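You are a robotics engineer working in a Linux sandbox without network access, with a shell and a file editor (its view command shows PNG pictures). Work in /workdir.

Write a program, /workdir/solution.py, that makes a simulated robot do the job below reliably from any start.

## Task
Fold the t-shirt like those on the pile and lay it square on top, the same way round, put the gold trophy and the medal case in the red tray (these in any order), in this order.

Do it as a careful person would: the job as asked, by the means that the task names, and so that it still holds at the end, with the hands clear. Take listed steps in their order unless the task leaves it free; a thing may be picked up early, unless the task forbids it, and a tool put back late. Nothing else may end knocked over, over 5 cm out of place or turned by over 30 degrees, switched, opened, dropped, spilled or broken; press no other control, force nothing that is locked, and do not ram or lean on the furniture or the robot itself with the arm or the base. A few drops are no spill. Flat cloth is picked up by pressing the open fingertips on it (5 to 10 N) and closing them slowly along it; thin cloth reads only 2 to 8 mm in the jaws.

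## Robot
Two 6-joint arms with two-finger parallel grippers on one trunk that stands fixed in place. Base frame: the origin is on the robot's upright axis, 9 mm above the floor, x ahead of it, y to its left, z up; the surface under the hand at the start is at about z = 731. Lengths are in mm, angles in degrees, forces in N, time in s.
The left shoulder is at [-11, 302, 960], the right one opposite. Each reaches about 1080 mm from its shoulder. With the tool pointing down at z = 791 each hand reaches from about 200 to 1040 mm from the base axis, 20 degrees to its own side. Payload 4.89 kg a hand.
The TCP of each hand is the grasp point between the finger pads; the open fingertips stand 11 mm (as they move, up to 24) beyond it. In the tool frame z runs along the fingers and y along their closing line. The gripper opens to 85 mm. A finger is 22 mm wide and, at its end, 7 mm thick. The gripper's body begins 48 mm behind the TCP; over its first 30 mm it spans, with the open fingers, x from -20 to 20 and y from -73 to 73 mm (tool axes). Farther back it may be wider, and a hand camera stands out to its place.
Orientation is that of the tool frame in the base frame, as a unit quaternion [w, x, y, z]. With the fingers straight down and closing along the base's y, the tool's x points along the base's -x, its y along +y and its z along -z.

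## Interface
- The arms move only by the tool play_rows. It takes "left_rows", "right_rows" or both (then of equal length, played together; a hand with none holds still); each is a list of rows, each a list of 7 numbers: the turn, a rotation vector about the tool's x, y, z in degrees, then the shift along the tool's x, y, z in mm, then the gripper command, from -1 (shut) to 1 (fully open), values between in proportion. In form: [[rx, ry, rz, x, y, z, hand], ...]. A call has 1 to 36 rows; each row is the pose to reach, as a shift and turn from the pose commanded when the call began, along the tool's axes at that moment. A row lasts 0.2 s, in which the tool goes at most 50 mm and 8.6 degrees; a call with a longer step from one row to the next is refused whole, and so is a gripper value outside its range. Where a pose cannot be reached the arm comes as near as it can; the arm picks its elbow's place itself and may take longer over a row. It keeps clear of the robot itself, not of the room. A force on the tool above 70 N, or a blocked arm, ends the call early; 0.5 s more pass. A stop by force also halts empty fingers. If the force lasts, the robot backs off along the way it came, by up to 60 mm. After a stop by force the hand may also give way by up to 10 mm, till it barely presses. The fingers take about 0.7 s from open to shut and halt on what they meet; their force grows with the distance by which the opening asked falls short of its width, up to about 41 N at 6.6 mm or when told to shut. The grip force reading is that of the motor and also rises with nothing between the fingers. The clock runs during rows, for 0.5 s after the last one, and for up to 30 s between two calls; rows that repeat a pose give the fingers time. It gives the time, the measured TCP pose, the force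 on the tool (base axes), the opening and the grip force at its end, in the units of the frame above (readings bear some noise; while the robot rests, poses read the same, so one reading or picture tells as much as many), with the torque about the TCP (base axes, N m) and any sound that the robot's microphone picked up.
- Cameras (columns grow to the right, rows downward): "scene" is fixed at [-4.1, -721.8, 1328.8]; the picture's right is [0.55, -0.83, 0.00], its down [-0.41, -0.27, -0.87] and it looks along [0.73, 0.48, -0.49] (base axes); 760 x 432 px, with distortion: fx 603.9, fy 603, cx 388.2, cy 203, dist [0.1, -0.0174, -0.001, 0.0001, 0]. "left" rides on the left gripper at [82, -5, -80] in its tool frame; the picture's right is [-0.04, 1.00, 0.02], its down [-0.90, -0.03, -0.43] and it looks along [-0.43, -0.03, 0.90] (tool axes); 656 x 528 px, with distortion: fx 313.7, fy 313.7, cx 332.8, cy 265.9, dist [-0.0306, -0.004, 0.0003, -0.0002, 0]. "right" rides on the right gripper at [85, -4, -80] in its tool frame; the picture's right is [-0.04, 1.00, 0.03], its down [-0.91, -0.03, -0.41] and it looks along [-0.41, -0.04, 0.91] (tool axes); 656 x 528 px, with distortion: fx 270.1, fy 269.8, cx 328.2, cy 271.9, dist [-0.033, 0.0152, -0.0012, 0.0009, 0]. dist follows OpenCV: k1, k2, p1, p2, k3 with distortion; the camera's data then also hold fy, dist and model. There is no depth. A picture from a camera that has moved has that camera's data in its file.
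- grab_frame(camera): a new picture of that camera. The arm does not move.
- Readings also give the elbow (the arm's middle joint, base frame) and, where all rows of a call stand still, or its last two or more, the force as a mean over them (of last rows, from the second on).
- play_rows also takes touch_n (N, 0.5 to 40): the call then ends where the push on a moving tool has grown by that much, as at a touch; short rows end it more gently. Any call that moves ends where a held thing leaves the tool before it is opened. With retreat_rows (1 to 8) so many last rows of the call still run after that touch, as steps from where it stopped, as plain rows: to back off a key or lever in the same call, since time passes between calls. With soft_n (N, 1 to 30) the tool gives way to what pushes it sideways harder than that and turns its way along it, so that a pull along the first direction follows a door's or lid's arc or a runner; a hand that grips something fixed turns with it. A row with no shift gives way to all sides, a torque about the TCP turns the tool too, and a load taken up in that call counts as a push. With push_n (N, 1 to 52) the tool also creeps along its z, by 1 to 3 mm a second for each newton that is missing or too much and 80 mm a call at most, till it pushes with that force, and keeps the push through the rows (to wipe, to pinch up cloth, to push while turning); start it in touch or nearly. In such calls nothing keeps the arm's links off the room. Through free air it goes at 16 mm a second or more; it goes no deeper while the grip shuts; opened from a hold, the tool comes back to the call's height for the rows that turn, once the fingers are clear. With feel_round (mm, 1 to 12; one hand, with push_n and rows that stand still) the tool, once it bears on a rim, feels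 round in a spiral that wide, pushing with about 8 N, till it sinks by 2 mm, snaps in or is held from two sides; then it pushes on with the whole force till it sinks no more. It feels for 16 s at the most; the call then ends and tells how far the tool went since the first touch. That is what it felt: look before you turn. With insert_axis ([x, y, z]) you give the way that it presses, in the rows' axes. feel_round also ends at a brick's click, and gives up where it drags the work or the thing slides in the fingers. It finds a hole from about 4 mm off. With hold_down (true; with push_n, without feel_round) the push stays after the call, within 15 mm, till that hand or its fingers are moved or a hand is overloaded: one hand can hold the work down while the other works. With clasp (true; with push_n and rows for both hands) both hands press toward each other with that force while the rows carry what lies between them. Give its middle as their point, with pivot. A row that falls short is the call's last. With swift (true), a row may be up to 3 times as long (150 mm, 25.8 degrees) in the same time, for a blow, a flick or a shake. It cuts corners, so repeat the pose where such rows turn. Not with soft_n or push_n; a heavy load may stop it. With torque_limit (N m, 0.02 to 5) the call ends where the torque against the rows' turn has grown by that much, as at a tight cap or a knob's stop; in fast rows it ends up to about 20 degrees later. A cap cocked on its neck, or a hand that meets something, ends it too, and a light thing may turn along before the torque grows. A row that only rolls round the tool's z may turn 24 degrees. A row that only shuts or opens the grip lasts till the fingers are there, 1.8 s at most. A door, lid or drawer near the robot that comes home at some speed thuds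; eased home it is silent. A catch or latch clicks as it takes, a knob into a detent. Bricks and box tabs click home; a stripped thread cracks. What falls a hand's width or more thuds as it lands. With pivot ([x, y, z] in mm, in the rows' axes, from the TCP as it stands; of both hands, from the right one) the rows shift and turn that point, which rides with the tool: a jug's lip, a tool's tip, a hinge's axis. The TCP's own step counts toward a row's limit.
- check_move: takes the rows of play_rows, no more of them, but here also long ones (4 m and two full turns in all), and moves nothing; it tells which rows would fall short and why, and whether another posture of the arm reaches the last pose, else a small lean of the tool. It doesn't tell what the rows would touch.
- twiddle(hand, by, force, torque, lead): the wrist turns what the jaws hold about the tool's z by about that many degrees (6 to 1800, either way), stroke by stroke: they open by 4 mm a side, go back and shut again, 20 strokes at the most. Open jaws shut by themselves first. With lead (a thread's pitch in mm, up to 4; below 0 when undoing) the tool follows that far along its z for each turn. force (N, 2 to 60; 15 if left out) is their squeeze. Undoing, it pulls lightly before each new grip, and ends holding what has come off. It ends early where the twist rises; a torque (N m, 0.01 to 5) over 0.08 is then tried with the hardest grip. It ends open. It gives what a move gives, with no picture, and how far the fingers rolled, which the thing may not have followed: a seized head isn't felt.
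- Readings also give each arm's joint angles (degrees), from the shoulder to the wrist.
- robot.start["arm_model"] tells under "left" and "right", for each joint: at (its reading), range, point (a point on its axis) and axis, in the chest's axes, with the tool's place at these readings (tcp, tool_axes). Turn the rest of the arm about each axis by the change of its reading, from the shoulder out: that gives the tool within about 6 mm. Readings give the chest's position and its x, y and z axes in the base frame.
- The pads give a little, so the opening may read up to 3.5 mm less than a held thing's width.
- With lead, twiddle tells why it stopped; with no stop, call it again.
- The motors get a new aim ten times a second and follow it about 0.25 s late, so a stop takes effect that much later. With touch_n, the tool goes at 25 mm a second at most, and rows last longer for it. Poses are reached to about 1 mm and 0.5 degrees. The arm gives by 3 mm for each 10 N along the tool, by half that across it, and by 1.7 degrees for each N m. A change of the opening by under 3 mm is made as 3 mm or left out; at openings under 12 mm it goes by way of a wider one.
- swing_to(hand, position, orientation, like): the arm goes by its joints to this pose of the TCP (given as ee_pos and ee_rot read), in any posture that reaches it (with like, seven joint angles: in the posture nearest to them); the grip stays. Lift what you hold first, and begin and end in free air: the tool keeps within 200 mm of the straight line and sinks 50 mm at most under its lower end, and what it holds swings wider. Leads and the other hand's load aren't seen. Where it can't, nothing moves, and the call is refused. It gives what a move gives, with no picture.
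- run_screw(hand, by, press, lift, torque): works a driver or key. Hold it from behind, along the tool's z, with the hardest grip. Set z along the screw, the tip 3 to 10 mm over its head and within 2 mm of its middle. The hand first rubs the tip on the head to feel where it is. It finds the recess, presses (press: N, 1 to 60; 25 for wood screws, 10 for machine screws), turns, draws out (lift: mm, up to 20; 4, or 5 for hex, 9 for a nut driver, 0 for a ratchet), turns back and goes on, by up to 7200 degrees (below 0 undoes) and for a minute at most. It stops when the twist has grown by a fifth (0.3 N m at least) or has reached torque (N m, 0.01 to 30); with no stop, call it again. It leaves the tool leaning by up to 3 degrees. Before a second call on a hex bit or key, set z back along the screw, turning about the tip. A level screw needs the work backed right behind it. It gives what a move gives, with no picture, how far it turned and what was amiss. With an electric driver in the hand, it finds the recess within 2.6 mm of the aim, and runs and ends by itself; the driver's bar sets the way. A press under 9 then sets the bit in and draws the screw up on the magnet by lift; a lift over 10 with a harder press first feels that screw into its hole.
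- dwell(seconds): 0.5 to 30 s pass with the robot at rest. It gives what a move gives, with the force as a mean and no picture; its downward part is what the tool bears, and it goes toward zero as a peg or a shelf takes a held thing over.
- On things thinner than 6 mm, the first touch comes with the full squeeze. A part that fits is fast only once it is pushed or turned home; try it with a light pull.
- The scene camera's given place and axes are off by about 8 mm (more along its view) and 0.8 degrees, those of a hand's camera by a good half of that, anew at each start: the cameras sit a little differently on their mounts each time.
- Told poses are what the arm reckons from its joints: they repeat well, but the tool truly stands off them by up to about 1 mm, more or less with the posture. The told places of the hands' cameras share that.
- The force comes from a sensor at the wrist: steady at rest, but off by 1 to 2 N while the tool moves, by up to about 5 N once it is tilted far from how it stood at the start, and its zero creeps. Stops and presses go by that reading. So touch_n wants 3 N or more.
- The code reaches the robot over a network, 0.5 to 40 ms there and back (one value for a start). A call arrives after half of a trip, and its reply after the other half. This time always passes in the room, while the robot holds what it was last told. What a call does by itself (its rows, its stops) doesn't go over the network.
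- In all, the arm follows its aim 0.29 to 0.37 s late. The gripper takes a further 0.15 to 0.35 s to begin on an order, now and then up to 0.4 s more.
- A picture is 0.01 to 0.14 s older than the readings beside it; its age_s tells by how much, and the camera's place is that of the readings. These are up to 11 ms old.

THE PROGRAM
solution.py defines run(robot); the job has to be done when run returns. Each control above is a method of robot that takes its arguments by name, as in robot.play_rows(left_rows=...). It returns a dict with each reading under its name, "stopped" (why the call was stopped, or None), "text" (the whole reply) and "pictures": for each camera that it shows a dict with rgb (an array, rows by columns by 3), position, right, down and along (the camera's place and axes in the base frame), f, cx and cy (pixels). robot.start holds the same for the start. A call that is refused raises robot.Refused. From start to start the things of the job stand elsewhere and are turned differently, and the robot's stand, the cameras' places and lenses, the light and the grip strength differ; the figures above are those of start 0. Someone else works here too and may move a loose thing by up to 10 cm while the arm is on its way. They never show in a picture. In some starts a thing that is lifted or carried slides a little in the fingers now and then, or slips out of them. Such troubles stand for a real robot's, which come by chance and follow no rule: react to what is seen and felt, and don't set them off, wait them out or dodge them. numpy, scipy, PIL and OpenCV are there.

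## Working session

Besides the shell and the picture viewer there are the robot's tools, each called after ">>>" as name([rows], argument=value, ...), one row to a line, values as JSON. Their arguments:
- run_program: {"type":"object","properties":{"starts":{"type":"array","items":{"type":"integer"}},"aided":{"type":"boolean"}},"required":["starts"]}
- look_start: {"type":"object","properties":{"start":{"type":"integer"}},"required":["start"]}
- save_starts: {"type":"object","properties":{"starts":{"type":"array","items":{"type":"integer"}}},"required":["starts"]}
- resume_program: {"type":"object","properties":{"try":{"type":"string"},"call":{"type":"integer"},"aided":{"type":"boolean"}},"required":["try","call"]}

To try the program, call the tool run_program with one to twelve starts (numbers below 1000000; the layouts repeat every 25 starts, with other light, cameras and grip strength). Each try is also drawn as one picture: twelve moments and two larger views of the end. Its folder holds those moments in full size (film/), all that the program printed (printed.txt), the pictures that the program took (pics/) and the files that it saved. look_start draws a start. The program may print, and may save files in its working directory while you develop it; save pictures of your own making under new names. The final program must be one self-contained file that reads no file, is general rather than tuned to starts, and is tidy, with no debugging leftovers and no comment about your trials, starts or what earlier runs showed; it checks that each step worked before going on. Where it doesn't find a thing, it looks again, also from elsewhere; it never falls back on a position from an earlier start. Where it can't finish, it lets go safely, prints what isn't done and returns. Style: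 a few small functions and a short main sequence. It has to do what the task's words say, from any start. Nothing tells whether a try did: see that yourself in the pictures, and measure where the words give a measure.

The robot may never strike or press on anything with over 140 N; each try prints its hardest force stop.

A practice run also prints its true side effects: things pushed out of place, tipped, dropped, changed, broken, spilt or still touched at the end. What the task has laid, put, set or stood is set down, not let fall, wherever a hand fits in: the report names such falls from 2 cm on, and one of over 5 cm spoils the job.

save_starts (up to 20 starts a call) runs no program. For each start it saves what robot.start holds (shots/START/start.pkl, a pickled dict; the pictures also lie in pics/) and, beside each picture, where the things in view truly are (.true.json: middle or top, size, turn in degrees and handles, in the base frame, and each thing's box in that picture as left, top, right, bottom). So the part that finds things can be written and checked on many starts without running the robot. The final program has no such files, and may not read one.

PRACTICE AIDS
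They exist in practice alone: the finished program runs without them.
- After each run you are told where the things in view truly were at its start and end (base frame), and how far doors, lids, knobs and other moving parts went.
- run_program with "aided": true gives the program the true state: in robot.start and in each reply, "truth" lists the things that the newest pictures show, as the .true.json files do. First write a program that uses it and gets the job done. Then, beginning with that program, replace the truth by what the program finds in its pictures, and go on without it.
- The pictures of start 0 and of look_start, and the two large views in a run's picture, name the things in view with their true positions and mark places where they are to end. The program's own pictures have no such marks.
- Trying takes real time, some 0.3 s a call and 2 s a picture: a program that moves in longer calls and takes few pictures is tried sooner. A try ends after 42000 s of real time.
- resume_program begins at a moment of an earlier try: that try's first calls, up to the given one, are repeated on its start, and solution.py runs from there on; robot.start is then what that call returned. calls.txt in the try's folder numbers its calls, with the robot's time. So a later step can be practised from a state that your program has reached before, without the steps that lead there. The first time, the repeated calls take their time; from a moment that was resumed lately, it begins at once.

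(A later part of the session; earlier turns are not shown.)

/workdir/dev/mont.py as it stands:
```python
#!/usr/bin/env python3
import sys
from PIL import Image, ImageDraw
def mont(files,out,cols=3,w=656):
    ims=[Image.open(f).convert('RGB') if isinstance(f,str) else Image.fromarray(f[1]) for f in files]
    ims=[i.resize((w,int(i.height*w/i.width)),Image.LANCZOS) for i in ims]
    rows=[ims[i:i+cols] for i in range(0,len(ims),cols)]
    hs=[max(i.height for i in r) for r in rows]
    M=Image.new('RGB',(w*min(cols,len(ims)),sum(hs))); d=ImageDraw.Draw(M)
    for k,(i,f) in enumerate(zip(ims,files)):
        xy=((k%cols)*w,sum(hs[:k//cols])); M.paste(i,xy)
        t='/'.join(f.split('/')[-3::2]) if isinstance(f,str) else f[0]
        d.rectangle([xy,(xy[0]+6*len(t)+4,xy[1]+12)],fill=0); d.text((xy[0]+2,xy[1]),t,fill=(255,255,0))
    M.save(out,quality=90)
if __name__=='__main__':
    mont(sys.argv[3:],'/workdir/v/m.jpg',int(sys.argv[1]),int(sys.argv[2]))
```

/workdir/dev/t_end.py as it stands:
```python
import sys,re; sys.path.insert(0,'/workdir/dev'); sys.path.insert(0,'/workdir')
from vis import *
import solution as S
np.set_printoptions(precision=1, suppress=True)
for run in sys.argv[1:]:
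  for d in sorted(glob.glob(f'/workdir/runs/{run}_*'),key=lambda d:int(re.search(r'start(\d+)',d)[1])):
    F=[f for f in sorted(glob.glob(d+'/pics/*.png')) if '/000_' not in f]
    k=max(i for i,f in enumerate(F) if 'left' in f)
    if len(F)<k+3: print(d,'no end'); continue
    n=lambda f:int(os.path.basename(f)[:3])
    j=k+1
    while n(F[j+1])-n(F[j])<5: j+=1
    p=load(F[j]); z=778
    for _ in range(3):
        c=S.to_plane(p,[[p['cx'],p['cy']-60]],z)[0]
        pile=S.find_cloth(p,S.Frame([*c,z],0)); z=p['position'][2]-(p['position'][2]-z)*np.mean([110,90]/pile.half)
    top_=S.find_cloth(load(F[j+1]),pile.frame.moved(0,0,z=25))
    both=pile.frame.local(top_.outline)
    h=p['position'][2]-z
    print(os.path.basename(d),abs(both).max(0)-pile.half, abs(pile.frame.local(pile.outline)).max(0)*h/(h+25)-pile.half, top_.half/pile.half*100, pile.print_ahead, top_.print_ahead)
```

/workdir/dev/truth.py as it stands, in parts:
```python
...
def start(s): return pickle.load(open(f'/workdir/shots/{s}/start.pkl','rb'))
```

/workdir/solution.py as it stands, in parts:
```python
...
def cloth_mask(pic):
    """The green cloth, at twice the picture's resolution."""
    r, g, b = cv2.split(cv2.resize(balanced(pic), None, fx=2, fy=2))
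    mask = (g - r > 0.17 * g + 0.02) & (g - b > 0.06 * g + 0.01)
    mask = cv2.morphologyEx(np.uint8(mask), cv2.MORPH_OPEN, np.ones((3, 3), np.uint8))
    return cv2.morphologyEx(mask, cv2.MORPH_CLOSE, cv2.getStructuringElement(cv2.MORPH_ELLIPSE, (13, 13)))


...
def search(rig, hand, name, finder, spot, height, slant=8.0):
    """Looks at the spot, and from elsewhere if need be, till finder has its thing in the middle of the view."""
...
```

View /workdir/v/m.jpg

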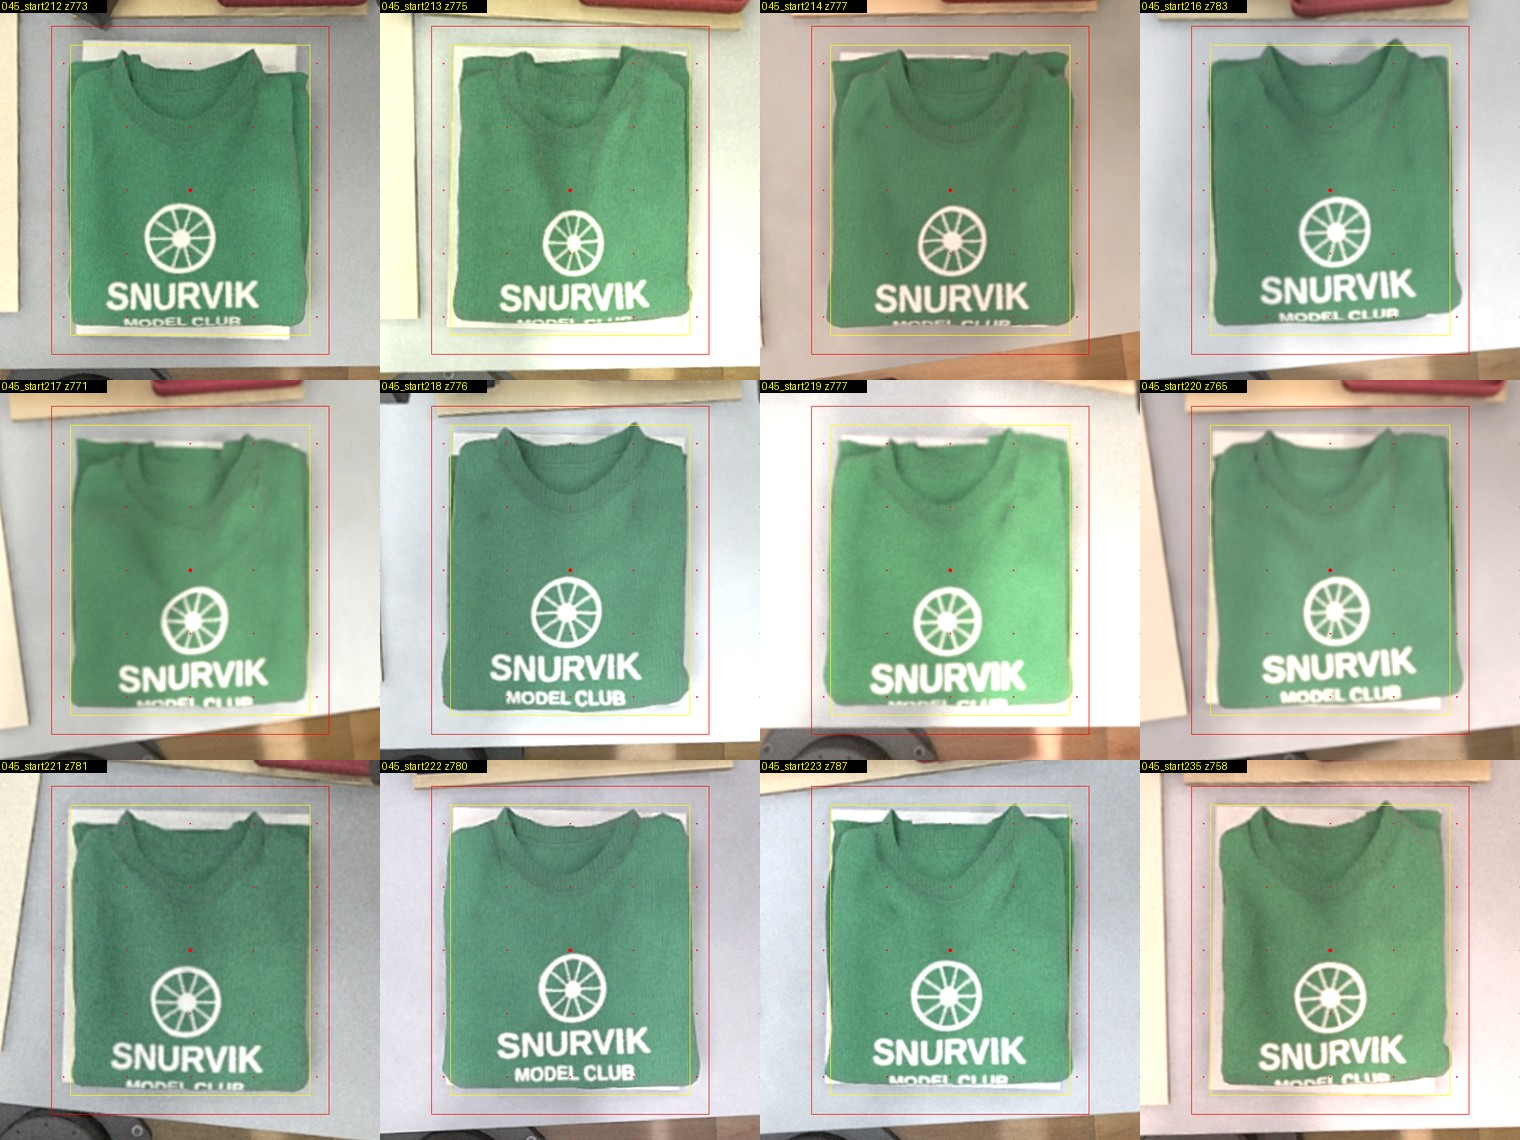

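```bash
cd /workdir && md5sum solution.py && cat runs/045_*/printed.txt | head; cd dev && cat > t_fin.py <<'E'
import sys,re; sys.path.insert(0,'/workdir/dev'); sys.path.insert(0,'/workdir')
from vis import *
import solution as S
out=[]
for d in sorted(glob.glob(f'/workdir/runs/{sys.argv[1]}_*'),key=lambda d:int(re.search(r'start(\d+)',d)[1])):
    F=[f for f in sorted(glob.glob(d+'/pics/*.png')) if '/000_' not in f]
    k=max(i for i,f in enumerate(F) if 'left' in f)
    g=[int(l.split()[0]) for l in open(d+'/calls.txt') if 'grab_frame' in l]
    gaps=np.diff(g)-1
    print(os.path.basename(d),'cloth',[int(x) for x in gaps[:k] if x>2],'carry+prizes',[int(x) for x in gaps[k:] if x>2])
    im=np.array(Image.open(sorted(glob.glob(d+'/film/*.png'))[-1]).convert('RGB'))
    m=S.cloth_mask(dict(rgb=im))[::2,::2]; n,lab,st,c=cv2.connectedComponentsWithStats(m); x,y=c[1+st[1:,4].argmax()].astype(int)
    P=np.pad(im,((200,200),(300,300),(0,0)))
    out.append((os.path.basename(d),P[y+200-70:y+200+110,x+300-190:x+300+90]))
mont(out,'/workdir/v/m.jpg',3,540)
E
python3 t_fin.py 045
```

```text
1e801024be60b2d840b11f4e5f998bd1  solution.py
045_start212 cloth [5, 7, 7, 7, 6] carry+prizes [8, 7, 7]
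045_start213 cloth [5, 4, 7, 7, 7, 6] carry+prizes [8, 7, 7]
045_start214 cloth [5, 7, 7, 7, 7, 6] carry+prizes [8, 7, 7]
045_start216 cloth [5, 7, 7, 7, 6] carry+prizes [8, 7, 7]
045_start217 cloth [5, 4, 7, 7, 7, 6] carry+prizes [8, 7, 7]
045_start218 cloth [5, 4, 7, 7, 7, 6] carry+prizes [8, 7, 7]
045_start219 cloth [5, 7, 7, 7, 6] carry+prizes [8, 7, 7]
045_start220 cloth [5, 4, 7, 7, 7, 6] carry+prizes [8, 7, 7]
045_start221 cloth [5, 4, 7, 7, 7, 6] carry+prizes [8, 7, 7]
045_start222 cloth [5, 7, 7, 7, 6] carry+prizes [8, 7, 7]
045_start223 cloth [5, 4, 7, 7, 7, 6] carry+prizes [8, 7, 7]
045_start235 cloth [5, 7, 7, 7, 6] carry+prizes [8, 7, 7]
```

View /workdir/v/m.jpg

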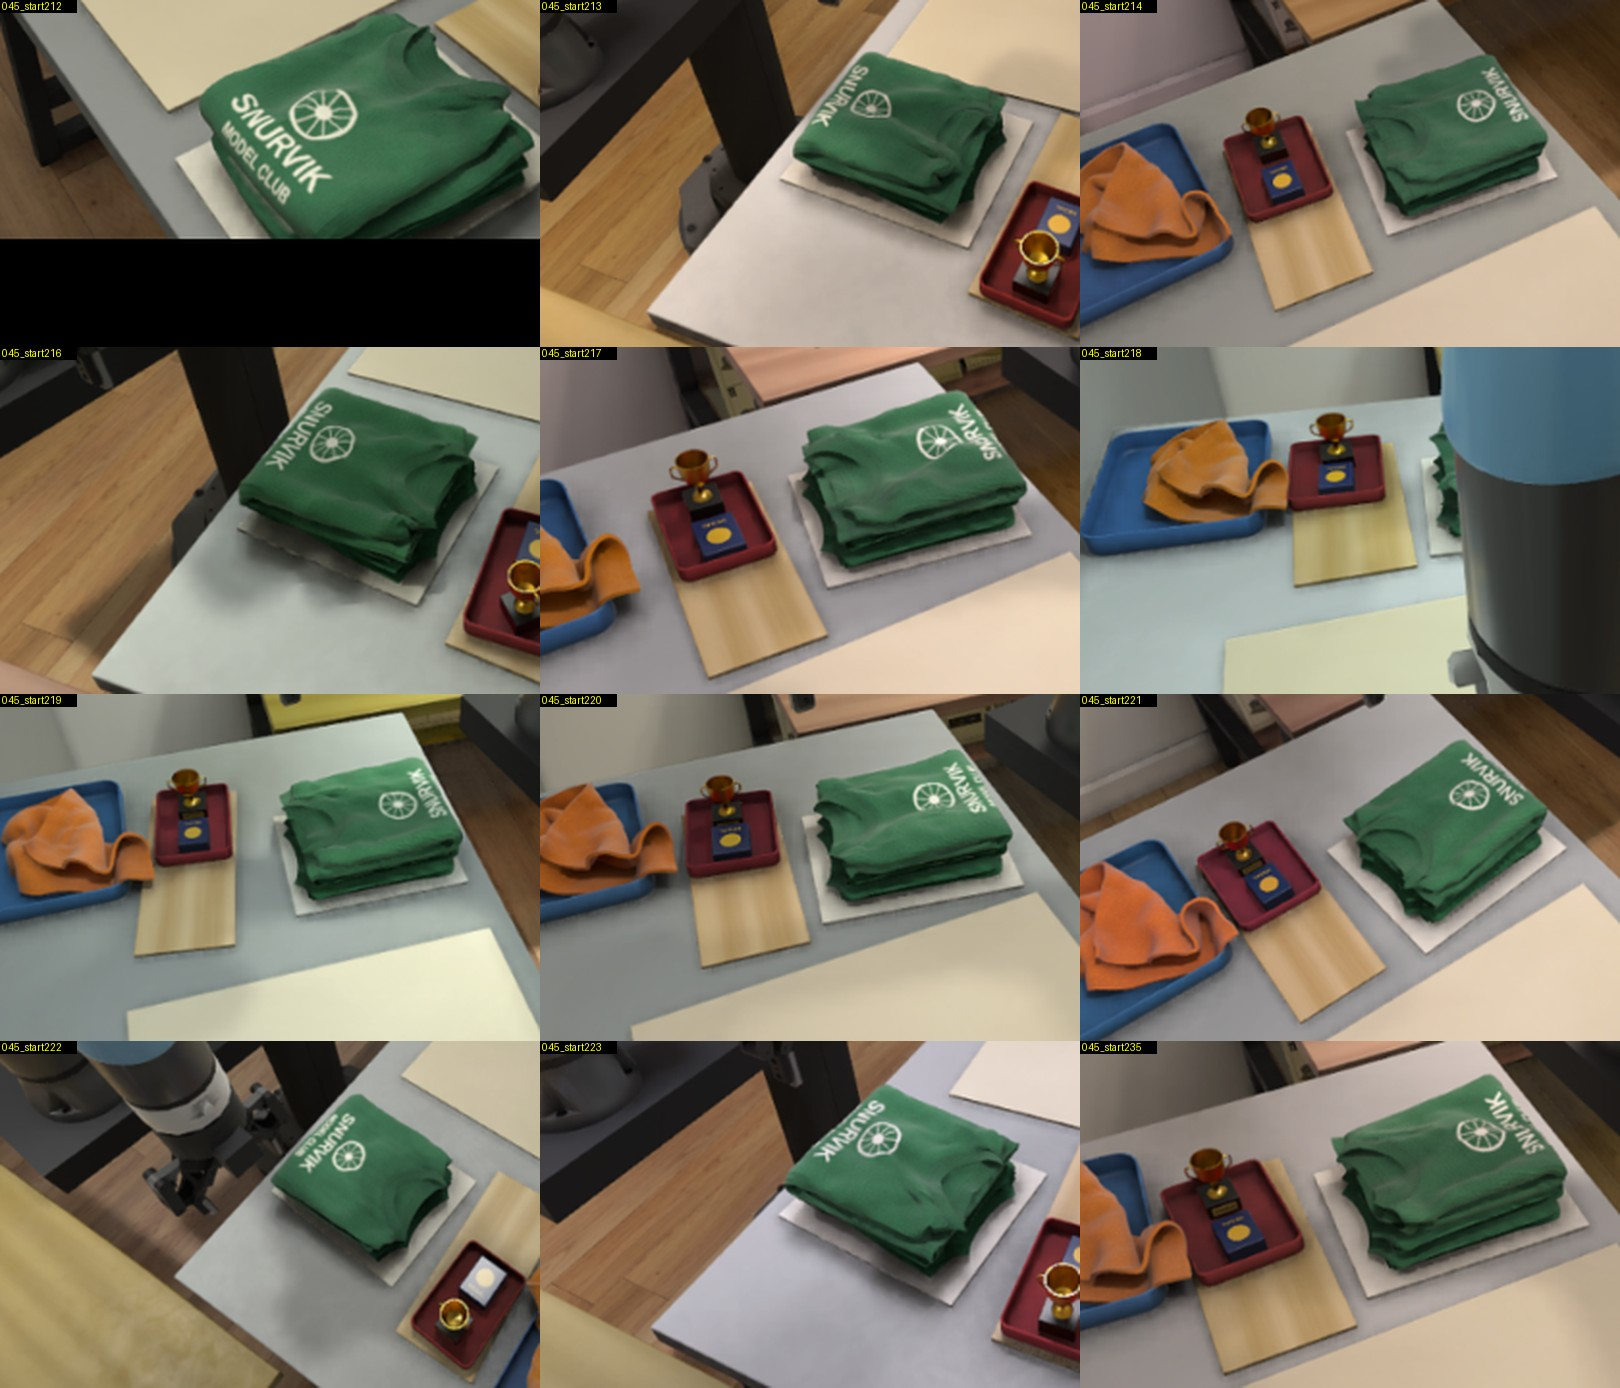

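>>> run_program(starts=[250,251,252,253,254,256,257,258,259,261,265,274])

```text
start 250: the program ran to its end; ended at 217 s after 107 calls; force stops 0; side effects: none; picture: runs/046_start250/film.png
truly, at the start (base frame, mm): green t-shirt middle [655.0, 11.0, 739.0], its own corners (two of the hem, then the upper outer ends) [[404.0, -124.0, 739.0], [448.0, 206.0, 739.0], [802.0, 235.0, 739.0], [740.0, -252.0, 739.0]], the middle of its top edge [853.0, -13.0, 739.0], 100% lying open; gold trophy middle [611.0, -381.0, 772.0], turned 62.0 degrees; prize tray top [625.0, -500.0, 741.0], turned -98.0 degrees; medal case middle [711.0, -344.0, 748.0], turned -15.0 degrees; folded green t-shirt middle [414.0, -407.0, 768.0], turned -102.0 degrees; folded green t-shirt middle [424.0, -408.0, 747.0], turned -105.0 degrees; red tray middle [625.0, -500.0, 749.0], turned -98.0 degrees; white shirt board middle [420.0, -403.0, 734.0], turned -104.0 degrees; small prize board middle [631.0, -435.0, 734.0], turned -102.0 degrees; cream folding board middle [649.0, 8.0, 734.0], turned -98.0 degrees; orange duster middle [784.0, -584.0, 753.0], its own corners [[803.0, -570.0, 738.0], [849.0, -669.0, 739.0], [844.0, -568.0, 786.0], [688.0, -469.0, 764.0]], 35% lying open; blue dish middle [812.0, -594.0, 745.0], turned -97.0 degrees
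truly, at the end (base frame, mm): green t-shirt middle [407.0, -406.0, 791.0], its own corners (two of the hem, then the upper outer ends) [[515.0, -391.0, 794.0], [501.0, -470.0, 789.0], [405.0, -426.0, 783.0], [418.0, -406.0, 783.0]], the middle of its top edge [514.0, -428.0, 785.0], 28% lying open; gold trophy middle [621.0, -533.0, 776.0], turned -8.0 degrees; prize tray top [625.0, -500.0, 741.0], turned -98.0 degrees; medal case middle [630.0, -470.0, 752.0], turned -8.0 degrees; folded green t-shirt middle [414.0, -407.0, 768.0], turned -102.0 degrees; folded green t-shirt middle [424.0, -408.0, 747.0], turned -105.0 degrees; white shirt board middle [420.0, -403.0, 734.0], turned -104.0 degrees; small prize board middle [631.0, -435.0, 734.0], turned -102.0 degrees; red tray middle [625.0, -500.0, 749.0], turned -98.0 degrees; orange duster middle [784.0, -584.0, 753.0], its own corners [[803.0, -570.0, 738.0], [849.0, -669.0, 739.0], [844.0, -568.0, 786.0], [688.0, -469.0, 764.0]], 35% lying open

start 251: the program ran to its end; ended at 232 s after 112 calls; force stops 0; side effects: none; picture: runs/046_start251/film.png
truly, at the start (base frame, mm): green t-shirt middle [578.0, 179.0, 758.0], its own corners (two of the hem, then the upper outer ends) [[354.0, 19.0, 755.0], [350.0, 353.0, 755.0], [724.0, 363.0, 754.0], [704.0, -55.0, 755.0]], the middle of its top edge [720.0, 142.0, 768.0], 93% lying open; gold trophy middle [750.0, -151.0, 786.0], turned -171.0 degrees; prize tray top [701.0, -342.0, 757.0], turned 89.0 degrees; medal case middle [661.0, -183.0, 763.0], turned 96.0 degrees; red tray middle [701.0, -342.0, 764.0], turned 89.0 degrees; small prize board middle [690.0, -270.0, 750.0], turned -90.0 degrees; orange duster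 middle [867.0, -342.0, 771.0], its own corners [[880.0, -323.0, 754.0], [945.0, -396.0, 757.0], [914.0, -304.0, 794.0], [764.0, -241.0, 777.0]], 32% lying open; cream folding board middle [574.0, 193.0, 750.0], turned -88.0 degrees; blue dish middle [895.0, -347.0, 762.0], turned -86.0 degrees; folded green t-shirt middle [461.0, -276.0, 784.0], turned -87.0 degrees; folded green t-shirt middle [471.0, -273.0, 763.0], turned -89.0 degrees; white shirt board middle [466.0, -271.0, 750.0], turned -88.0 degrees
truly, at the end (base frame, mm): green t-shirt middle [450.0, -276.0, 806.0], its own corners (two of the hem, then the upper outer ends) [[556.0, -227.0, 807.0], [568.0, -310.0, 808.0], [429.0, -319.0, 803.0], [414.0, -260.0, 799.0]], the middle of its top edge [546.0, -273.0, 800.0], 27% lying open; gold trophy middle [699.0, -374.0, 790.0], turned -180.0 degrees; prize tray top [701.0, -342.0, 757.0], turned 89.0 degrees; medal case middle [702.0, -312.0, 767.0], turned -1.0 degrees; folded green t-shirt middle [461.0, -276.0, 784.0], turned -87.0 degrees; folded green t-shirt middle [471.0, -273.0, 763.0], turned -89.0 degrees; white shirt board middle [466.0, -271.0, 750.0], turned -88.0 degrees; red tray middle [701.0, -342.0, 764.0], turned 89.0 degrees; small prize board middle [690.0, -270.0, 750.0], turned -90.0 degrees; cream folding board middle [574.0, 193.0, 750.0], turned -88.0 degrees; orange duster middle [867.0, -342.0, 771.0], its own corners [[880.0, -323.0, 754.0], [945.0, -396.0, 757.0], [914.0, -304.0, 794.0], [764.0, -241.0, 777.0]], 32% lying open

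start 252: the program ran to its end; ended at 256 s after 123 calls; force stops 0; side effects: none; picture: runs/046_start252/film.png
truly, at the start (base frame, mm): green t-shirt middle [699.0, 233.0, 757.0], its own corners (two of the hem, then the upper outer ends) [[485.0, 57.0, 755.0], [460.0, 390.0, 755.0], [836.0, 429.0, 754.0], [839.0, 3.0, 755.0]], the middle of its top edge [817.0, 203.0, 764.0], 93% lying open; gold trophy middle [899.0, -107.0, 789.0], turned 41.0 degrees; prize tray top [837.0, -278.0, 757.0], turned 94.0 degrees; medal case middle [806.0, -119.0, 763.0], turned 165.0 degrees; cream folding board middle [695.0, 243.0, 750.0], turned -85.0 degrees; folded green t-shirt middle [618.0, -202.0, 784.0], turned -81.0 degrees; folded green t-shirt middle [629.0, -195.0, 763.0], turned -84.0 degrees; white shirt board middle [623.0, -196.0, 750.0], turned -82.0 degrees; red tray middle [837.0, -278.0, 763.0], turned 94.0 degrees; small prize board middle [848.0, -207.0, 750.0], turned -87.0 degrees
truly, at the end (base frame, mm): green t-shirt middle [607.0, -197.0, 808.0], its own corners (two of the hem, then the upper outer ends) [[718.0, -156.0, 809.0], [722.0, -214.0, 808.0], [606.0, -263.0, 804.0], [582.0, -204.0, 799.0]], the middle of its top edge [709.0, -175.0, 804.0], 27% lying open; gold trophy middle [838.0, -310.0, 793.0], turned 5.0 degrees; prize tray top [837.0, -278.0, 757.0], turned 94.0 degrees; medal case middle [836.0, -251.0, 767.0], turned -175.0 degrees; folded green t-shirt middle [618.0, -202.0, 784.0], turned -81.0 degrees; folded green t-shirt middle [629.0, -195.0, 763.0], turned -84.0 degrees; white shirt board middle [623.0, -196.0, 750.0], turned -82.0 degrees; cream folding board middle [695.0, 243.0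, 750.0], turned -85.0 degrees; red tray middle [837.0, -278.0, 763.0], turned 94.0 degrees

start 253: the program ran to its end; ended at 222 s after 108 calls; force stops 0; side effects: none; picture: runs/046_start253/film.png
truly, at the start (base frame, mm): green t-shirt middle [526.0, 79.0, 743.0], its own corners (two of the hem, then the upper outer ends) [[287.0, -69.0, 741.0], [307.0, 263.0, 741.0], [604.0, 168.0, 763.0], [630.0, -171.0, 741.0]], the middle of its top edge [728.0, 75.0, 741.0], 98% lying open; gold trophy middle [659.0, -323.0, 772.0], turned 177.0 degrees; prize tray top [641.0, -453.0, 743.0], turned 89.0 degrees; medal case middle [732.0, -264.0, 748.0], turned -33.0 degrees; folded green t-shirt middle [415.0, -354.0, 771.0], turned -90.0 degrees; folded green t-shirt middle [425.0, -350.0, 750.0], turned -93.0 degrees; white shirt board middle [420.0, -349.0, 736.0], turned -91.0 degrees; red tray middle [641.0, -453.0, 751.0], turned 89.0 degrees; small prize board middle [642.0, -393.0, 736.0], turned -91.0 degrees; cream folding board middle [521.0, 85.0, 736.0], turned -93.0 degrees; orange duster middle [797.0, -472.0, 758.0], its own corners [[814.0, -455.0, 740.0], [871.0, -534.0, 743.0], [849.0, -437.0, 784.0], [704.0, -370.0, 750.0]], 31% lying open
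truly, at the end (base frame, mm): green t-shirt middle [406.0, -350.0, 793.0], its own corners (two of the hem, then the upper outer ends) [[508.0, -307.0, 788.0], [511.0, -387.0, 797.0], [388.0, -366.0, 786.0], [388.0, -293.0, 790.0]], the middle of its top edge [512.0, -346.0, 785.0], 27% lying open; gold trophy middle [641.0, -488.0, 776.0], turned -180.0 degrees; prize tray top [641.0, -453.0, 743.0], turned 89.0 degrees; medal case middle [641.0, -421.0, 754.0], turned 179.0 degrees; folded green t-shirt middle [415.0, -354.0, 771.0], turned -90.0 degrees; folded green t-shirt middle [425.0, -350.0, 750.0], turned -93.0 degrees; red tray middle [641.0, -453.0, 751.0], turned 89.0 degrees; white shirt board middle [420.0, -349.0, 736.0], turned -91.0 degrees; small prize board middle [642.0, -393.0, 736.0], turned -91.0 degrees; orange duster middle [797.0, -472.0, 758.0], its own corners [[814.0, -455.0, 740.0], [871.0, -534.0, 743.0], [849.0, -437.0, 784.0], [704.0, -370.0, 750.0]], 31% lying open; blue dish middle [826.0, -480.0, 748.0], turned -90.0 degrees; cream folding board middle [521.0, 85.0, 736.0], turned -93.0 degrees

start 254: the program ran to its end; ended at 208 s after 103 calls; force stops 0; side effects: none; picture: runs/046_start254/film.png
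truly, at the start (base frame, mm): green t-shirt middle [672.0, 29.0, 748.0], its own corners (two of the hem, then the upper outer ends) [[424.0, -100.0, 747.0], [467.0, 227.0, 747.0], [823.0, 262.0, 748.0], [748.0, -237.0, 748.0]], the middle of its top edge [873.0, 0.0, 747.0], 100% lying open; gold trophy middle [666.0, -317.0, 777.0], turned -107.0 degrees; prize tray top [654.0, -482.0, 749.0], turned 77.0 degrees; medal case middle [741.0, -326.0, 756.0], turned 26.0 degrees; folded green t-shirt middle [446.0, -382.0, 776.0], turned -96.0 degrees; folded green t-shirt middle [459.0, -377.0, 755.0], turned -98.0 degrees; red tray middle [654.0, -482.0, 757.0], turned 77.0 degrees; cream folding board middle [667.0, 31.0, 743.0], turned -98.0 degrees; white shirt board middle [451.0, -378.0, 742.0], turned -97.0 degrees; small prize board middle [672.0, -431.0, 742.0], turned -108.0 degrees; orange duster middle [794.0, -583.0, 763.0], its own corners [[813.0, -570.0, 746.0], [853.0, -659.0, 750.0], [851.0, -558.0, 784.0], [728.0, -455.0, 765.0]], 32% lying open; blue dish middle [820.0, -597.0, 754.0], turned -104.0 degrees
truly, at the end (base frame, mm): green t-shirt middle [442.0, -381.0, 800.0], its own corners (two of the hem, then the upper outer ends) [[551.0, -352.0, 799.0], [548.0, -442.0, 792.0], [442.0, -398.0, 792.0], [402.0, -322.0, 801.0]], the middle of its top edge [538.0, -402.0, 794.0], 27% lying open; gold trophy middle [649.0, -516.0, 781.0], turned 166.0 degrees; prize tray top [654.0, -482.0, 749.0], turned 77.0 degrees; medal case middle [662.0, -453.0, 760.0], turned -13.0 degrees; folded green t-shirt middle [446.0, -382.0, 776.0], turned -96.0 degrees; folded green t-shirt middle [459.0, -377.0, 755.0], turned -98.0 degrees; white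 shirt board middle [451.0, -378.0, 742.0], turned -97.0 degrees; red tray middle [654.0, -482.0, 757.0], turned 77.0 degrees; small prize board middle [672.0, -431.0, 742.0], turned -108.0 degrees; orange duster middle [794.0, -583.0, 763.0], its own corners [[813.0, -570.0, 746.0], [853.0, -659.0, 750.0], [851.0, -558.0, 784.0], [728.0, -455.0, 765.0]], 32% lying open

start 256: the program ran to its end; ended at 231 s after 112 calls; force stops 0; side effects: none; picture: runs/046_start256/film.png
truly, at the start (base frame, mm): green t-shirt middle [633.0, 126.0, 751.0], its own corners (two of the hem, then the upper outer ends) [[416.0, -57.0, 749.0], [394.0, 276.0, 749.0], [740.0, 369.0, 749.0], [774.0, -102.0, 750.0]], the middle of its top edge [818.0, 159.0, 749.0], 100% lying open; gold trophy middle [703.0, -302.0, 783.0], turned -63.0 degrees; prize tray top [705.0, -440.0, 752.0], turned 91.0 degrees; medal case middle [759.0, -248.0, 758.0], turned -38.0 degrees; red tray middle [705.0, -440.0, 759.0], turned 91.0 degrees; folded green t-shirt middle [480.0, -332.0, 779.0], turned -88.0 degrees; small prize board middle [710.0, -361.0, 745.0], turned -91.0 degrees; folded green t-shirt middle [490.0, -328.0, 758.0], turned -91.0 degrees; cream folding board middle [614.0, 117.0, 745.0], turned -88.0 degrees; white shirt board middle [485.0, -327.0, 745.0], turned -90.0 degrees; orange duster middle [881.0, -401.0, 766.0], its own corners [[894.0, -385.0, 748.0], [952.0, -464.0, 752.0], [938.0, -378.0, 802.0], [796.0, -286.0, 790.0]], 30% lying open; blue dish middle [907.0, -410.0, 757.0], turned -91.0 degrees
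truly, at the end (base frame, mm): green t-shirt middle [468.0, -330.0, 802.0], its own corners (two of the hem, then the upper outer ends) [[571.0, -286.0, 799.0], [577.0, -374.0, 798.0], [469.0, -321.0, 794.0], [438.0, -238.0, 800.0]], the middle of its top edge [579.0, -325.0, 796.0], 28% lying open; gold trophy middle [705.0, -477.0, 787.0], turned 0.0 degrees; prize tray top [705.0, -440.0, 752.0], turned 91.0 degrees; medal case middle [703.0, -408.0, 762.0], turned -179.0 degrees; folded green t-shirt middle [480.0, -332.0, 779.0], turned -88.0 degrees; folded green t-shirt middle [490.0, -328.0, 758.0], turned -91.0 degrees; white shirt board middle [485.0, -327.0, 745.0], turned -90.0 degrees; red tray middle [705.0, -440.0, 759.0], turned 91.0 degrees; small prize board middle [710.0, -361.0, 745.0], turned -91.0 degrees; cream folding board middle [614.0, 117.0, 745.0], turned -88.0 degrees; orange duster middle [881.0, -401.0, 764.0], its own corners [[894.0, -384.0, 748.0], [951.0, -463.0, 752.0], [937.0, -375.0, 797.0], [806.0, -285.0, 786.0]], 29% lying open

start 257: the program ran to its end; ended at 213 s after 103 calls; force stops 0; side effects: none; picture: runs/046_start257/film.png
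truly, at the start (base frame, mm): green t-shirt middle [557.0, 41.0, 757.0], its own corners (two of the hem, then the upper outer ends) [[311.0, -81.0, 759.0], [353.0, 240.0, 757.0], [709.0, 273.0, 757.0], [632.0, -226.0, 757.0]], the middle of its top edge [757.0, 10.0, 756.0], 100% lying open; gold trophy middle [572.0, -356.0, 790.0], turned -141.0 degrees; prize tray top [566.0, -469.0, 759.0], turned 77.0 degrees; medal case middle [608.0, -265.0, 766.0], turned -102.0 degrees; folded green t-shirt middle [371.0, -382.0, 785.0], turned -101.0 degrees; folded green t-shirt middle [381.0, -383.0, 764.0], turned -104.0 degrees; white shirt board middle [377.0, -379.0, 751.0], turned -102.0 degrees; cream folding board middle [551.0, 42.0, 752.0], turned -99.0 degrees; red tray middle [566.0, -469.0, 766.0], turned 77.0 degrees; small prize board middle [580.0, -404.0, 752.0], turned -103.0 degrees; orange duster middle [735.0, -533.0, 773.0], its own corners [[751.0, -520.0, 756.0], [797.0, -605.0, 759.0], [794.0, -515.0, 807.0], [669.0, -408.0, 797.0]], 30% lying open; blue dish middle [760.0, -545.0, 765.0], turned -100.0 degrees
truly, at the end (base frame, mm): green t-shirt middle [367.0, -381.0, 808.0], its own corners (two of the hem, then the upper outer ends) [[488.0, -369.0, 810.0], [475.0, -433.0, 809.0], [359.0, -402.0, 801.0], [365.0, -305.0, 805.0]], the middle of its top edge [467.0, -395.0, 802.0], 27% lying open; gold trophy middle [558.0, -503.0, 794.0], turned 167.0 degrees; prize tray top [566.0, -469.0, 759.0], turned 77.0 degrees; medal case middle [572.0, -440.0, 769.0], turned 167.0 degrees; red tray middle [566.0, -469.0, 766.0], turned 77.0 degrees; small prize board middle [580.0, -404.0, 752.0], turned -103.0 degrees; folded green t-shirt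 middle [371.0, -382.0, 785.0], turned -101.0 degrees; folded green t-shirt middle [381.0, -383.0, 764.0], turned -104.0 degrees; white shirt board middle [377.0, -379.0, 751.0], turned -102.0 degrees; orange duster middle [735.0, -533.0, 773.0], its own corners [[751.0, -520.0, 756.0], [797.0, -605.0, 759.0], [794.0, -515.0, 807.0], [669.0, -408.0, 797.0]], 30% lying open; blue dish middle [760.0, -545.0, 765.0], turned -100.0 degrees

start 258: the program ran to its end; ended at 216 s after 105 calls; force stops 0; side effects: none; picture: runs/046_start258/film.png
truly, at the start (base frame, mm): green t-shirt middle [638.0, 226.0, 747.0], its own corners (two of the hem, then the upper outer ends) [[443.0, 18.0, 747.0], [378.0, 345.0, 747.0], [702.0, 496.0, 748.0], [799.0, 1.0, 748.0]], the middle of its top edge [837.0, 266.0, 747.0], 100% lying open; gold trophy middle [804.0, -98.0, 782.0], turned 142.0 degrees; prize tray top [837.0, -282.0, 749.0], turned 99.0 degrees; medal case middle [850.0, -83.0, 756.0], turned -160.0 degrees; red tray middle [837.0, -282.0, 756.0], turned 99.0 degrees; folded green t-shirt middle [586.0, -218.0, 776.0], turned -83.0 degrees; folded green t-shirt middle [595.0, -215.0, 755.0], turned -86.0 degrees; white shirt board middle [590.0, -212.0, 742.0], turned -85.0 degrees; small prize board middle [817.0, -205.0, 742.0], turned -81.0 degrees; cream folding board middle [632.0, 225.0, 742.0], turned -79.0 degrees; orange duster middle [990.0, -247.0, 763.0], its own corners [[1001.0, -228.0, 746.0], [1072.0, -295.0, 749.0], [1033.0, -203.0, 783.0], [881.0, -154.0, 764.0]], 32% lying open; blue dish middle [1018.0, -250.0, 754.0], turned -82.0 degrees
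truly, at the end (base frame, mm): green t-shirt middle [576.0, -216.0, 800.0], its own corners (two of the hem, then the upper outer ends) [[688.0, -176.0, 802.0], [690.0, -232.0, 800.0], [575.0, -275.0, 795.0], [553.0, -206.0, 791.0]], the middle of its top edge [679.0, -205.0, 794.0], 26% lying open; gold trophy middle [842.0, -314.0, 786.0], turned -173.0 degrees; prize tray top [837.0, -282.0, 749.0], turned 99.0 degrees; medal case middle [833.0, -252.0, 760.0], turned -172.0 degrees; folded green t-shirt middle [586.0, -218.0, 776.0], turned -83.0 degrees; folded green t-shirt middle [595.0, -215.0, 755.0], turned -86.0 degrees; white shirt board middle [590.0, -212.0, 742.0], turned -85.0 degrees; cream folding board middle [632.0, 225.0, 742.0], turned -79.0 degrees; red tray middle [837.0, -282.0, 756.0], turned 99.0 degrees

start 259: the program ran to its end; ended at 235 s after 112 calls; force stops 0; side effects: none; picture: runs/046_start259/film.png
truly, at the start (base frame, mm): green t-shirt middle [468.0, 138.0, 747.0], its own corners (two of the hem, then the upper outer ends) [[231.0, -23.0, 745.0], [384.0, 181.0, 764.0], [581.0, 392.0, 746.0], [577.0, -112.0, 746.0]], the middle of its top edge [667.0, 139.0, 746.0], 98% lying open; gold trophy middle [570.0, -239.0, 777.0], turned 79.0 degrees; prize tray top [560.0, -394.0, 748.0], turned 90.0 degrees; medal case middle [638.0, -167.0, 754.0], turned 165.0 degrees; cream folding board middle [458.0, 141.0, 741.0], turned -90.0 degrees; folded green t-shirt middle [340.0, -296.0, 775.0], turned -84.0 degrees; red tray middle [560.0, -394.0, 755.0], turned 90.0 degrees; folded green t-shirt middle [352.0, -287.0, 754.0], turned -87.0 degrees; white shirt board middle [345.0, -290.0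, 741.0], turned -86.0 degrees; small prize board middle [561.0, -310.0, 741.0], turned -92.0 degrees; orange duster middle [725.0, -370.0, 762.0], its own corners [[743.0, -354.0, 745.0], [793.0, -438.0, 748.0], [779.0, -347.0, 799.0], [638.0, -256.0, 775.0]], 31% lying open; blue dish middle [754.0, -379.0, 752.0], turned -97.0 degrees
truly, at the end (base frame, mm): green t-shirt middle [331.0, -296.0, 798.0], its own corners (two of the hem, then the upper outer ends) [[442.0, -246.0, 801.0], [451.0, -327.0, 798.0], [321.0, -287.0, 790.0], [291.0, -243.0, 794.0]], the middle of its top edge [431.0, -293.0, 791.0], 27% lying open; gold trophy middle [562.0, -430.0, 782.0], turned 1.0 degrees; prize tray top [561.0, -394.0, 748.0], turned 90.0 degrees; medal case middle [562.0, -363.0, 758.0], turned -180.0 degrees; red tray middle [561.0, -394.0, 755.0], turned 90.0 degrees; small prize board middle [561.0, -310.0, 741.0], turned -92.0 degrees; folded green t-shirt middle [340.0, -296.0, 775.0], turned -84.0 degrees; orange duster middle [725.0, -370.0, 762.0], its own corners [[743.0, -354.0, 745.0], [793.0, -438.0, 748.0], [779.0, -347.0, 799.0], [638.0, -256.0, 775.0]], 31% lying open; folded green t-shirt middle [352.0, -287.0, 754.0], turned -87.0 degrees; white shirt board middle [345.0, -290.0, 741.0], turned -86.0 degrees; blue dish middle [754.0, -379.0, 752.0], turned -97.0 degrees; cream folding board middle [458.0, 141.0, 741.0], turned -90.0 degrees

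start 261: the program ran to its end; ended at 233 s after 111 calls; force stops 0; side effects: none; picture: runs/046_start261/film.png
truly, at the start (base frame, mm): green t-shirt middle [575.0, 269.0, 744.0], its own corners (two of the hem, then the upper outer ends) [[405.0, 40.0, 743.0], [304.0, 357.0, 744.0], [608.0, 544.0, 744.0], [761.0, 64.0, 744.0]], the middle of its top edge [768.0, 331.0, 743.0], 100% lying open; gold trophy middle [727.0, -119.0, 778.0], turned 150.0 degrees; prize tray top [741.0, -234.0, 745.0], turned 94.0 degrees; medal case middle [756.0, -44.0, 752.0], turned 178.0 degrees; cream folding board middle [569.0, 267.0, 739.0], turned -72.0 degrees; red tray middle [741.0, -234.0, 752.0], turned 94.0 degrees; folded green t-shirt middle [516.0, -212.0, 772.0], turned -75.0 degrees; folded green t-shirt middle [525.0, -206.0, 751.0], turned -77.0 degrees; small prize board middle [736.0, -161.0, 738.0], turned -86.0 degrees; white shirt board middle [520.0, -206.0, 738.0], turned -76.0 degrees; orange duster middle [936.0, -195.0, 759.0], its own corners [[945.0, -174.0, 742.0], [1022.0, -237.0, 746.0], [975.0, -149.0, 784.0], [821.0, -104.0, 777.0]], 32% lying open
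truly, at the end (base frame, mm): green t-shirt middle [502.0, -213.0, 796.0], its own corners (two of the hem, then the upper outer ends) [[591.0, -148.0, 794.0], [614.0, -225.0, 796.0], [505.0, -246.0, 788.0], [472.0, -204.0, 788.0]], the middle of its top edge [608.0, -186.0, 788.0], 28% lying open; gold trophy middle [742.0, -269.0, 782.0], turned -176.0 degrees; prize tray top [741.0, -234.0, 745.0], turned 94.0 degrees; medal case middle [739.0, -203.0, 756.0], turned -176.0 degrees; folded green t-shirt middle [516.0, -212.0, 772.0], turned -75.0 degrees; cream folding board middle [569.0, 267.0, 739.0], turned -72.0 degrees; folded green t-shirt middle [525.0, -206.0, 751.0], turned -77.0 degrees; white shirt board middle [520.0, -206.0, 738.0], turned -76.0 degrees; red tray middle [741.0, -234.0, 752.0], turned 94.0 degrees; small prize board middle [736.0, -161.0, 738.0], turned -86.0 degrees

start 265: the program ran to its end; ended at 217 s after 105 calls; force stops 0; side effects: none; picture: runs/046_start265/film.png
truly, at the start (base frame, mm): green t-shirt middle [551.0, 220.0, 745.0], its own corners (two of the hem, then the upper outer ends) [[325.0, 46.0, 743.0], [313.0, 379.0, 743.0], [657.0, 476.0, 746.0], [674.0, -28.0, 746.0]], the middle of its top edge [753.0, 227.0, 745.0], 100% lying open; gold trophy middle [751.0, -162.0, 775.0], turned 136.0 degrees; prize tray top [726.0, -302.0, 746.0], turned 93.0 degrees; medal case middle [684.0, -130.0, 752.0], turned 134.0 degrees; cream folding board middle [544.0, 220.0, 740.0], turned -88.0 degrees; folded green t-shirt middle [506.0, -278.0, 774.0], turned -82.0 degrees; folded green t-shirt middle [516.0, -273.0, 752.0], turned -85.0 degrees; red tray middle [726.0, -302.0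, 753.0], turned 93.0 degrees; white shirt board middle [511.0, -272.0, 740.0], turned -83.0 degrees; small prize board middle [725.0, -239.0, 739.0], turned -85.0 degrees; orange duster middle [899.0, -283.0, 759.0], its own corners [[913.0, -269.0, 743.0], [983.0, -348.0, 745.0], [954.0, -251.0, 790.0], [783.0, -196.0, 756.0]], 36% lying open
truly, at the end (base frame, mm): green t-shirt middle [499.0, -278.0, 798.0], its own corners (two of the hem, then the upper outer ends) [[612.0, -235.0, 796.0], [612.0, -282.0, 801.0], [491.0, -319.0, 792.0], [477.0, -272.0, 788.0]], the middle of its top edge [601.0, -264.0, 802.0], 25% lying open; gold trophy middle [730.0, -337.0, 779.0], turned -176.0 degrees; prize tray top [726.0, -302.0, 746.0], turned 93.0 degrees; medal case middle [725.0, -273.0, 756.0], turned 3.0 degrees; folded green t-shirt middle [506.0, -278.0, 774.0], turned -82.0 degrees; folded green t-shirt middle [516.0, -273.0, 752.0], turned -85.0 degrees; white shirt board middle [511.0, -272.0, 740.0], turned -83.0 degrees; cream folding board middle [544.0, 220.0, 740.0], turned -88.0 degrees; red tray middle [726.0, -302.0, 753.0], turned 93.0 degrees; small prize board middle [725.0, -239.0, 739.0], turned -85.0 degrees

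start 274: the program ran to its end; ended at 208 s after 103 calls; force stops 0; side effects: none; picture: runs/046_start274/film.png
truly, at the start (base frame, mm): green t-shirt middle [512.0, 117.0, 744.0], its own corners (two of the hem, then the upper outer ends) [[293.0, -67.0, 744.0], [268.0, 265.0, 744.0], [608.0, 377.0, 745.0], [645.0, -126.0, 745.0]], the middle of its top edge [714.0, 132.0, 744.0], 100% lying open; gold trophy middle [609.0, -295.0, 776.0], turned 138.0 degrees; prize tray top [639.0, -409.0, 747.0], turned 96.0 degrees; medal case middle [673.0, -221.0, 753.0], turned -53.0 degrees; red tray middle [639.0, -409.0, 754.0], turned 96.0 degrees; folded green t-shirt middle [407.0, -347.0, 773.0], turned -81.0 degrees; small prize board middle [638.0, -354.0, 740.0], turned -82.0 degrees; folded green t-shirt middle [418.0, -338.0, 752.0], turned -83.0 degrees; white shirt board middle [411.0, -341.0, 739.0], turned -82.0 degrees; cream folding board middle [506.0, 116.0, 739.0], turned -86.0 degrees; orange duster middle [811.0, -440.0, 760.0], its own corners [[824.0, -421.0, 743.0], [892.0, -490.0, 747.0], [858.0, -402.0, 791.0], [704.0, -351.0, 779.0]], 31% lying open; blue dish middle [840.0, -443.0, 752.0], turned -83.0 degrees
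truly, at the end (base frame, mm): green t-shirt middle [396.0, -348.0, 796.0], its own corners (two of the hem, then the upper outer ends) [[496.0, -302.0, 798.0], [513.0, -371.0, 791.0], [394.0, -392.0, 792.0], [339.0, -288.0, 793.0]], the middle of its top edge [498.0, -331.0, 792.0], 26% lying open; gold trophy middle [642.0, -441.0, 780.0], turned -174.0 degrees; prize tray top [639.0, -409.0, 747.0], turned 96.0 degrees; medal case middle [636.0, -380.0, 757.0], turned -174.0 degrees; folded green t-shirt middle [407.0, -347.0, 773.0], turned -81.0 degrees; folded green t-shirt middle [418.0, -338.0, 752.0], turned -83.0 degrees; red tray middle [639.0, -409.0, 754.0], turned 96.0 degrees; white shirt board middle [411.0, -341.0, 739.0], turned -82.0 degrees; small prize board middle [638.0, -354.0, 740.0], turned -82.0 degrees; orange duster middle [811.0, -440.0, 760.0], its own corners [[824.0, -421.0, 743.0], [892.0, -490.0, 747.0], [858.0, -402.0, 791.0], [704.0, -351.0, 779.0]], 31% lying open; cream folding board middle [506.0, 116.0, 739.0], turned -86.0 degrees; blue dish middle [840.0, -443.0, 752.0], turned -83.0 degrees
```

```bash
cd /workdir/dev; python3 t_fin.py 046; cp ../v/m.jpg ../v/side.jpg; python3 ends.py 046; python3 t_end.py 046
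```

```text
046_start250 cloth [5, 7, 7, 7, 6] carry+prizes [8, 7, 7]
046_start251 cloth [5, 6, 7, 7, 7, 6] carry+prizes [8, 7, 7]
046_start252 cloth [5, 6, 7, 7, 7, 6] carry+prizes [8, 7, 6, 7]
046_start253 cloth [5, 4, 7, 7, 7, 6] carry+prizes [8, 7, 7]
046_start254 cloth [5, 7, 7, 7, 6] carry+prizes [8, 7, 7]
046_start256 cloth [5, 6, 7, 7, 7, 6] carry+prizes [8, 7, 7]
046_start257 cloth [5, 7, 7, 7, 6] carry+prizes [8, 7, 7]
046_start258 cloth [5, 7, 7, 7, 6] carry+prizes [8, 7, 7]
046_start259 cloth [5, 4, 7, 7, 7, 6] carry+prizes [8, 7, 7]
046_start261 cloth [5, 7, 7, 7, 6] carry+prizes [8, 7, 7]
046_start265 cloth [5, 7, 7, 7, 6] carry+prizes [8, 7, 7]
046_start274 cloth [5, 7, 7, 7, 6] carry+prizes [8, 7, 7]
046_start250 [ 8.  14.1] [-7.2 -4.6] [102.3 108.1] False False
046_start251 [-0.6  8.6] [-7.2 -4.2] [ 99.4 106.3] False False
046_start252 [ 6.1 12.2] [-7.1 -4.4] [101.6 104.3] False False
046_start253 [ 5.4 10.2] [-7.3 -4.4] [100.2 103.5] False False
046_start254 [ 2.2 12. ] [-7.1 -4.2] [ 99.  106.9] False False
046_start256 [ 7.3 13.3] [-7.  -3.9] [102.7 108.9] False False
046_start257 [9.  6.3] [-7.1 -4. ] [101.8 104.2] False False
046_start258 [2.3 4.4] [-7.2 -4.2] [ 99.9 101.7] False False
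046_start259 [ 4.5 10.1] [-7.1 -4.5] [ 99.8 105.3] False False
046_start261 [2.8 9. ] [-7.1 -4.2] [101.7 107.2] False False
046_start265 [1.8 3.7] [-7.1 -4.4] [97.8 99.7] False False
046_start274 [ 0.8 11.7] [-7.1 -4. ] [ 98.  104.8] False False
```

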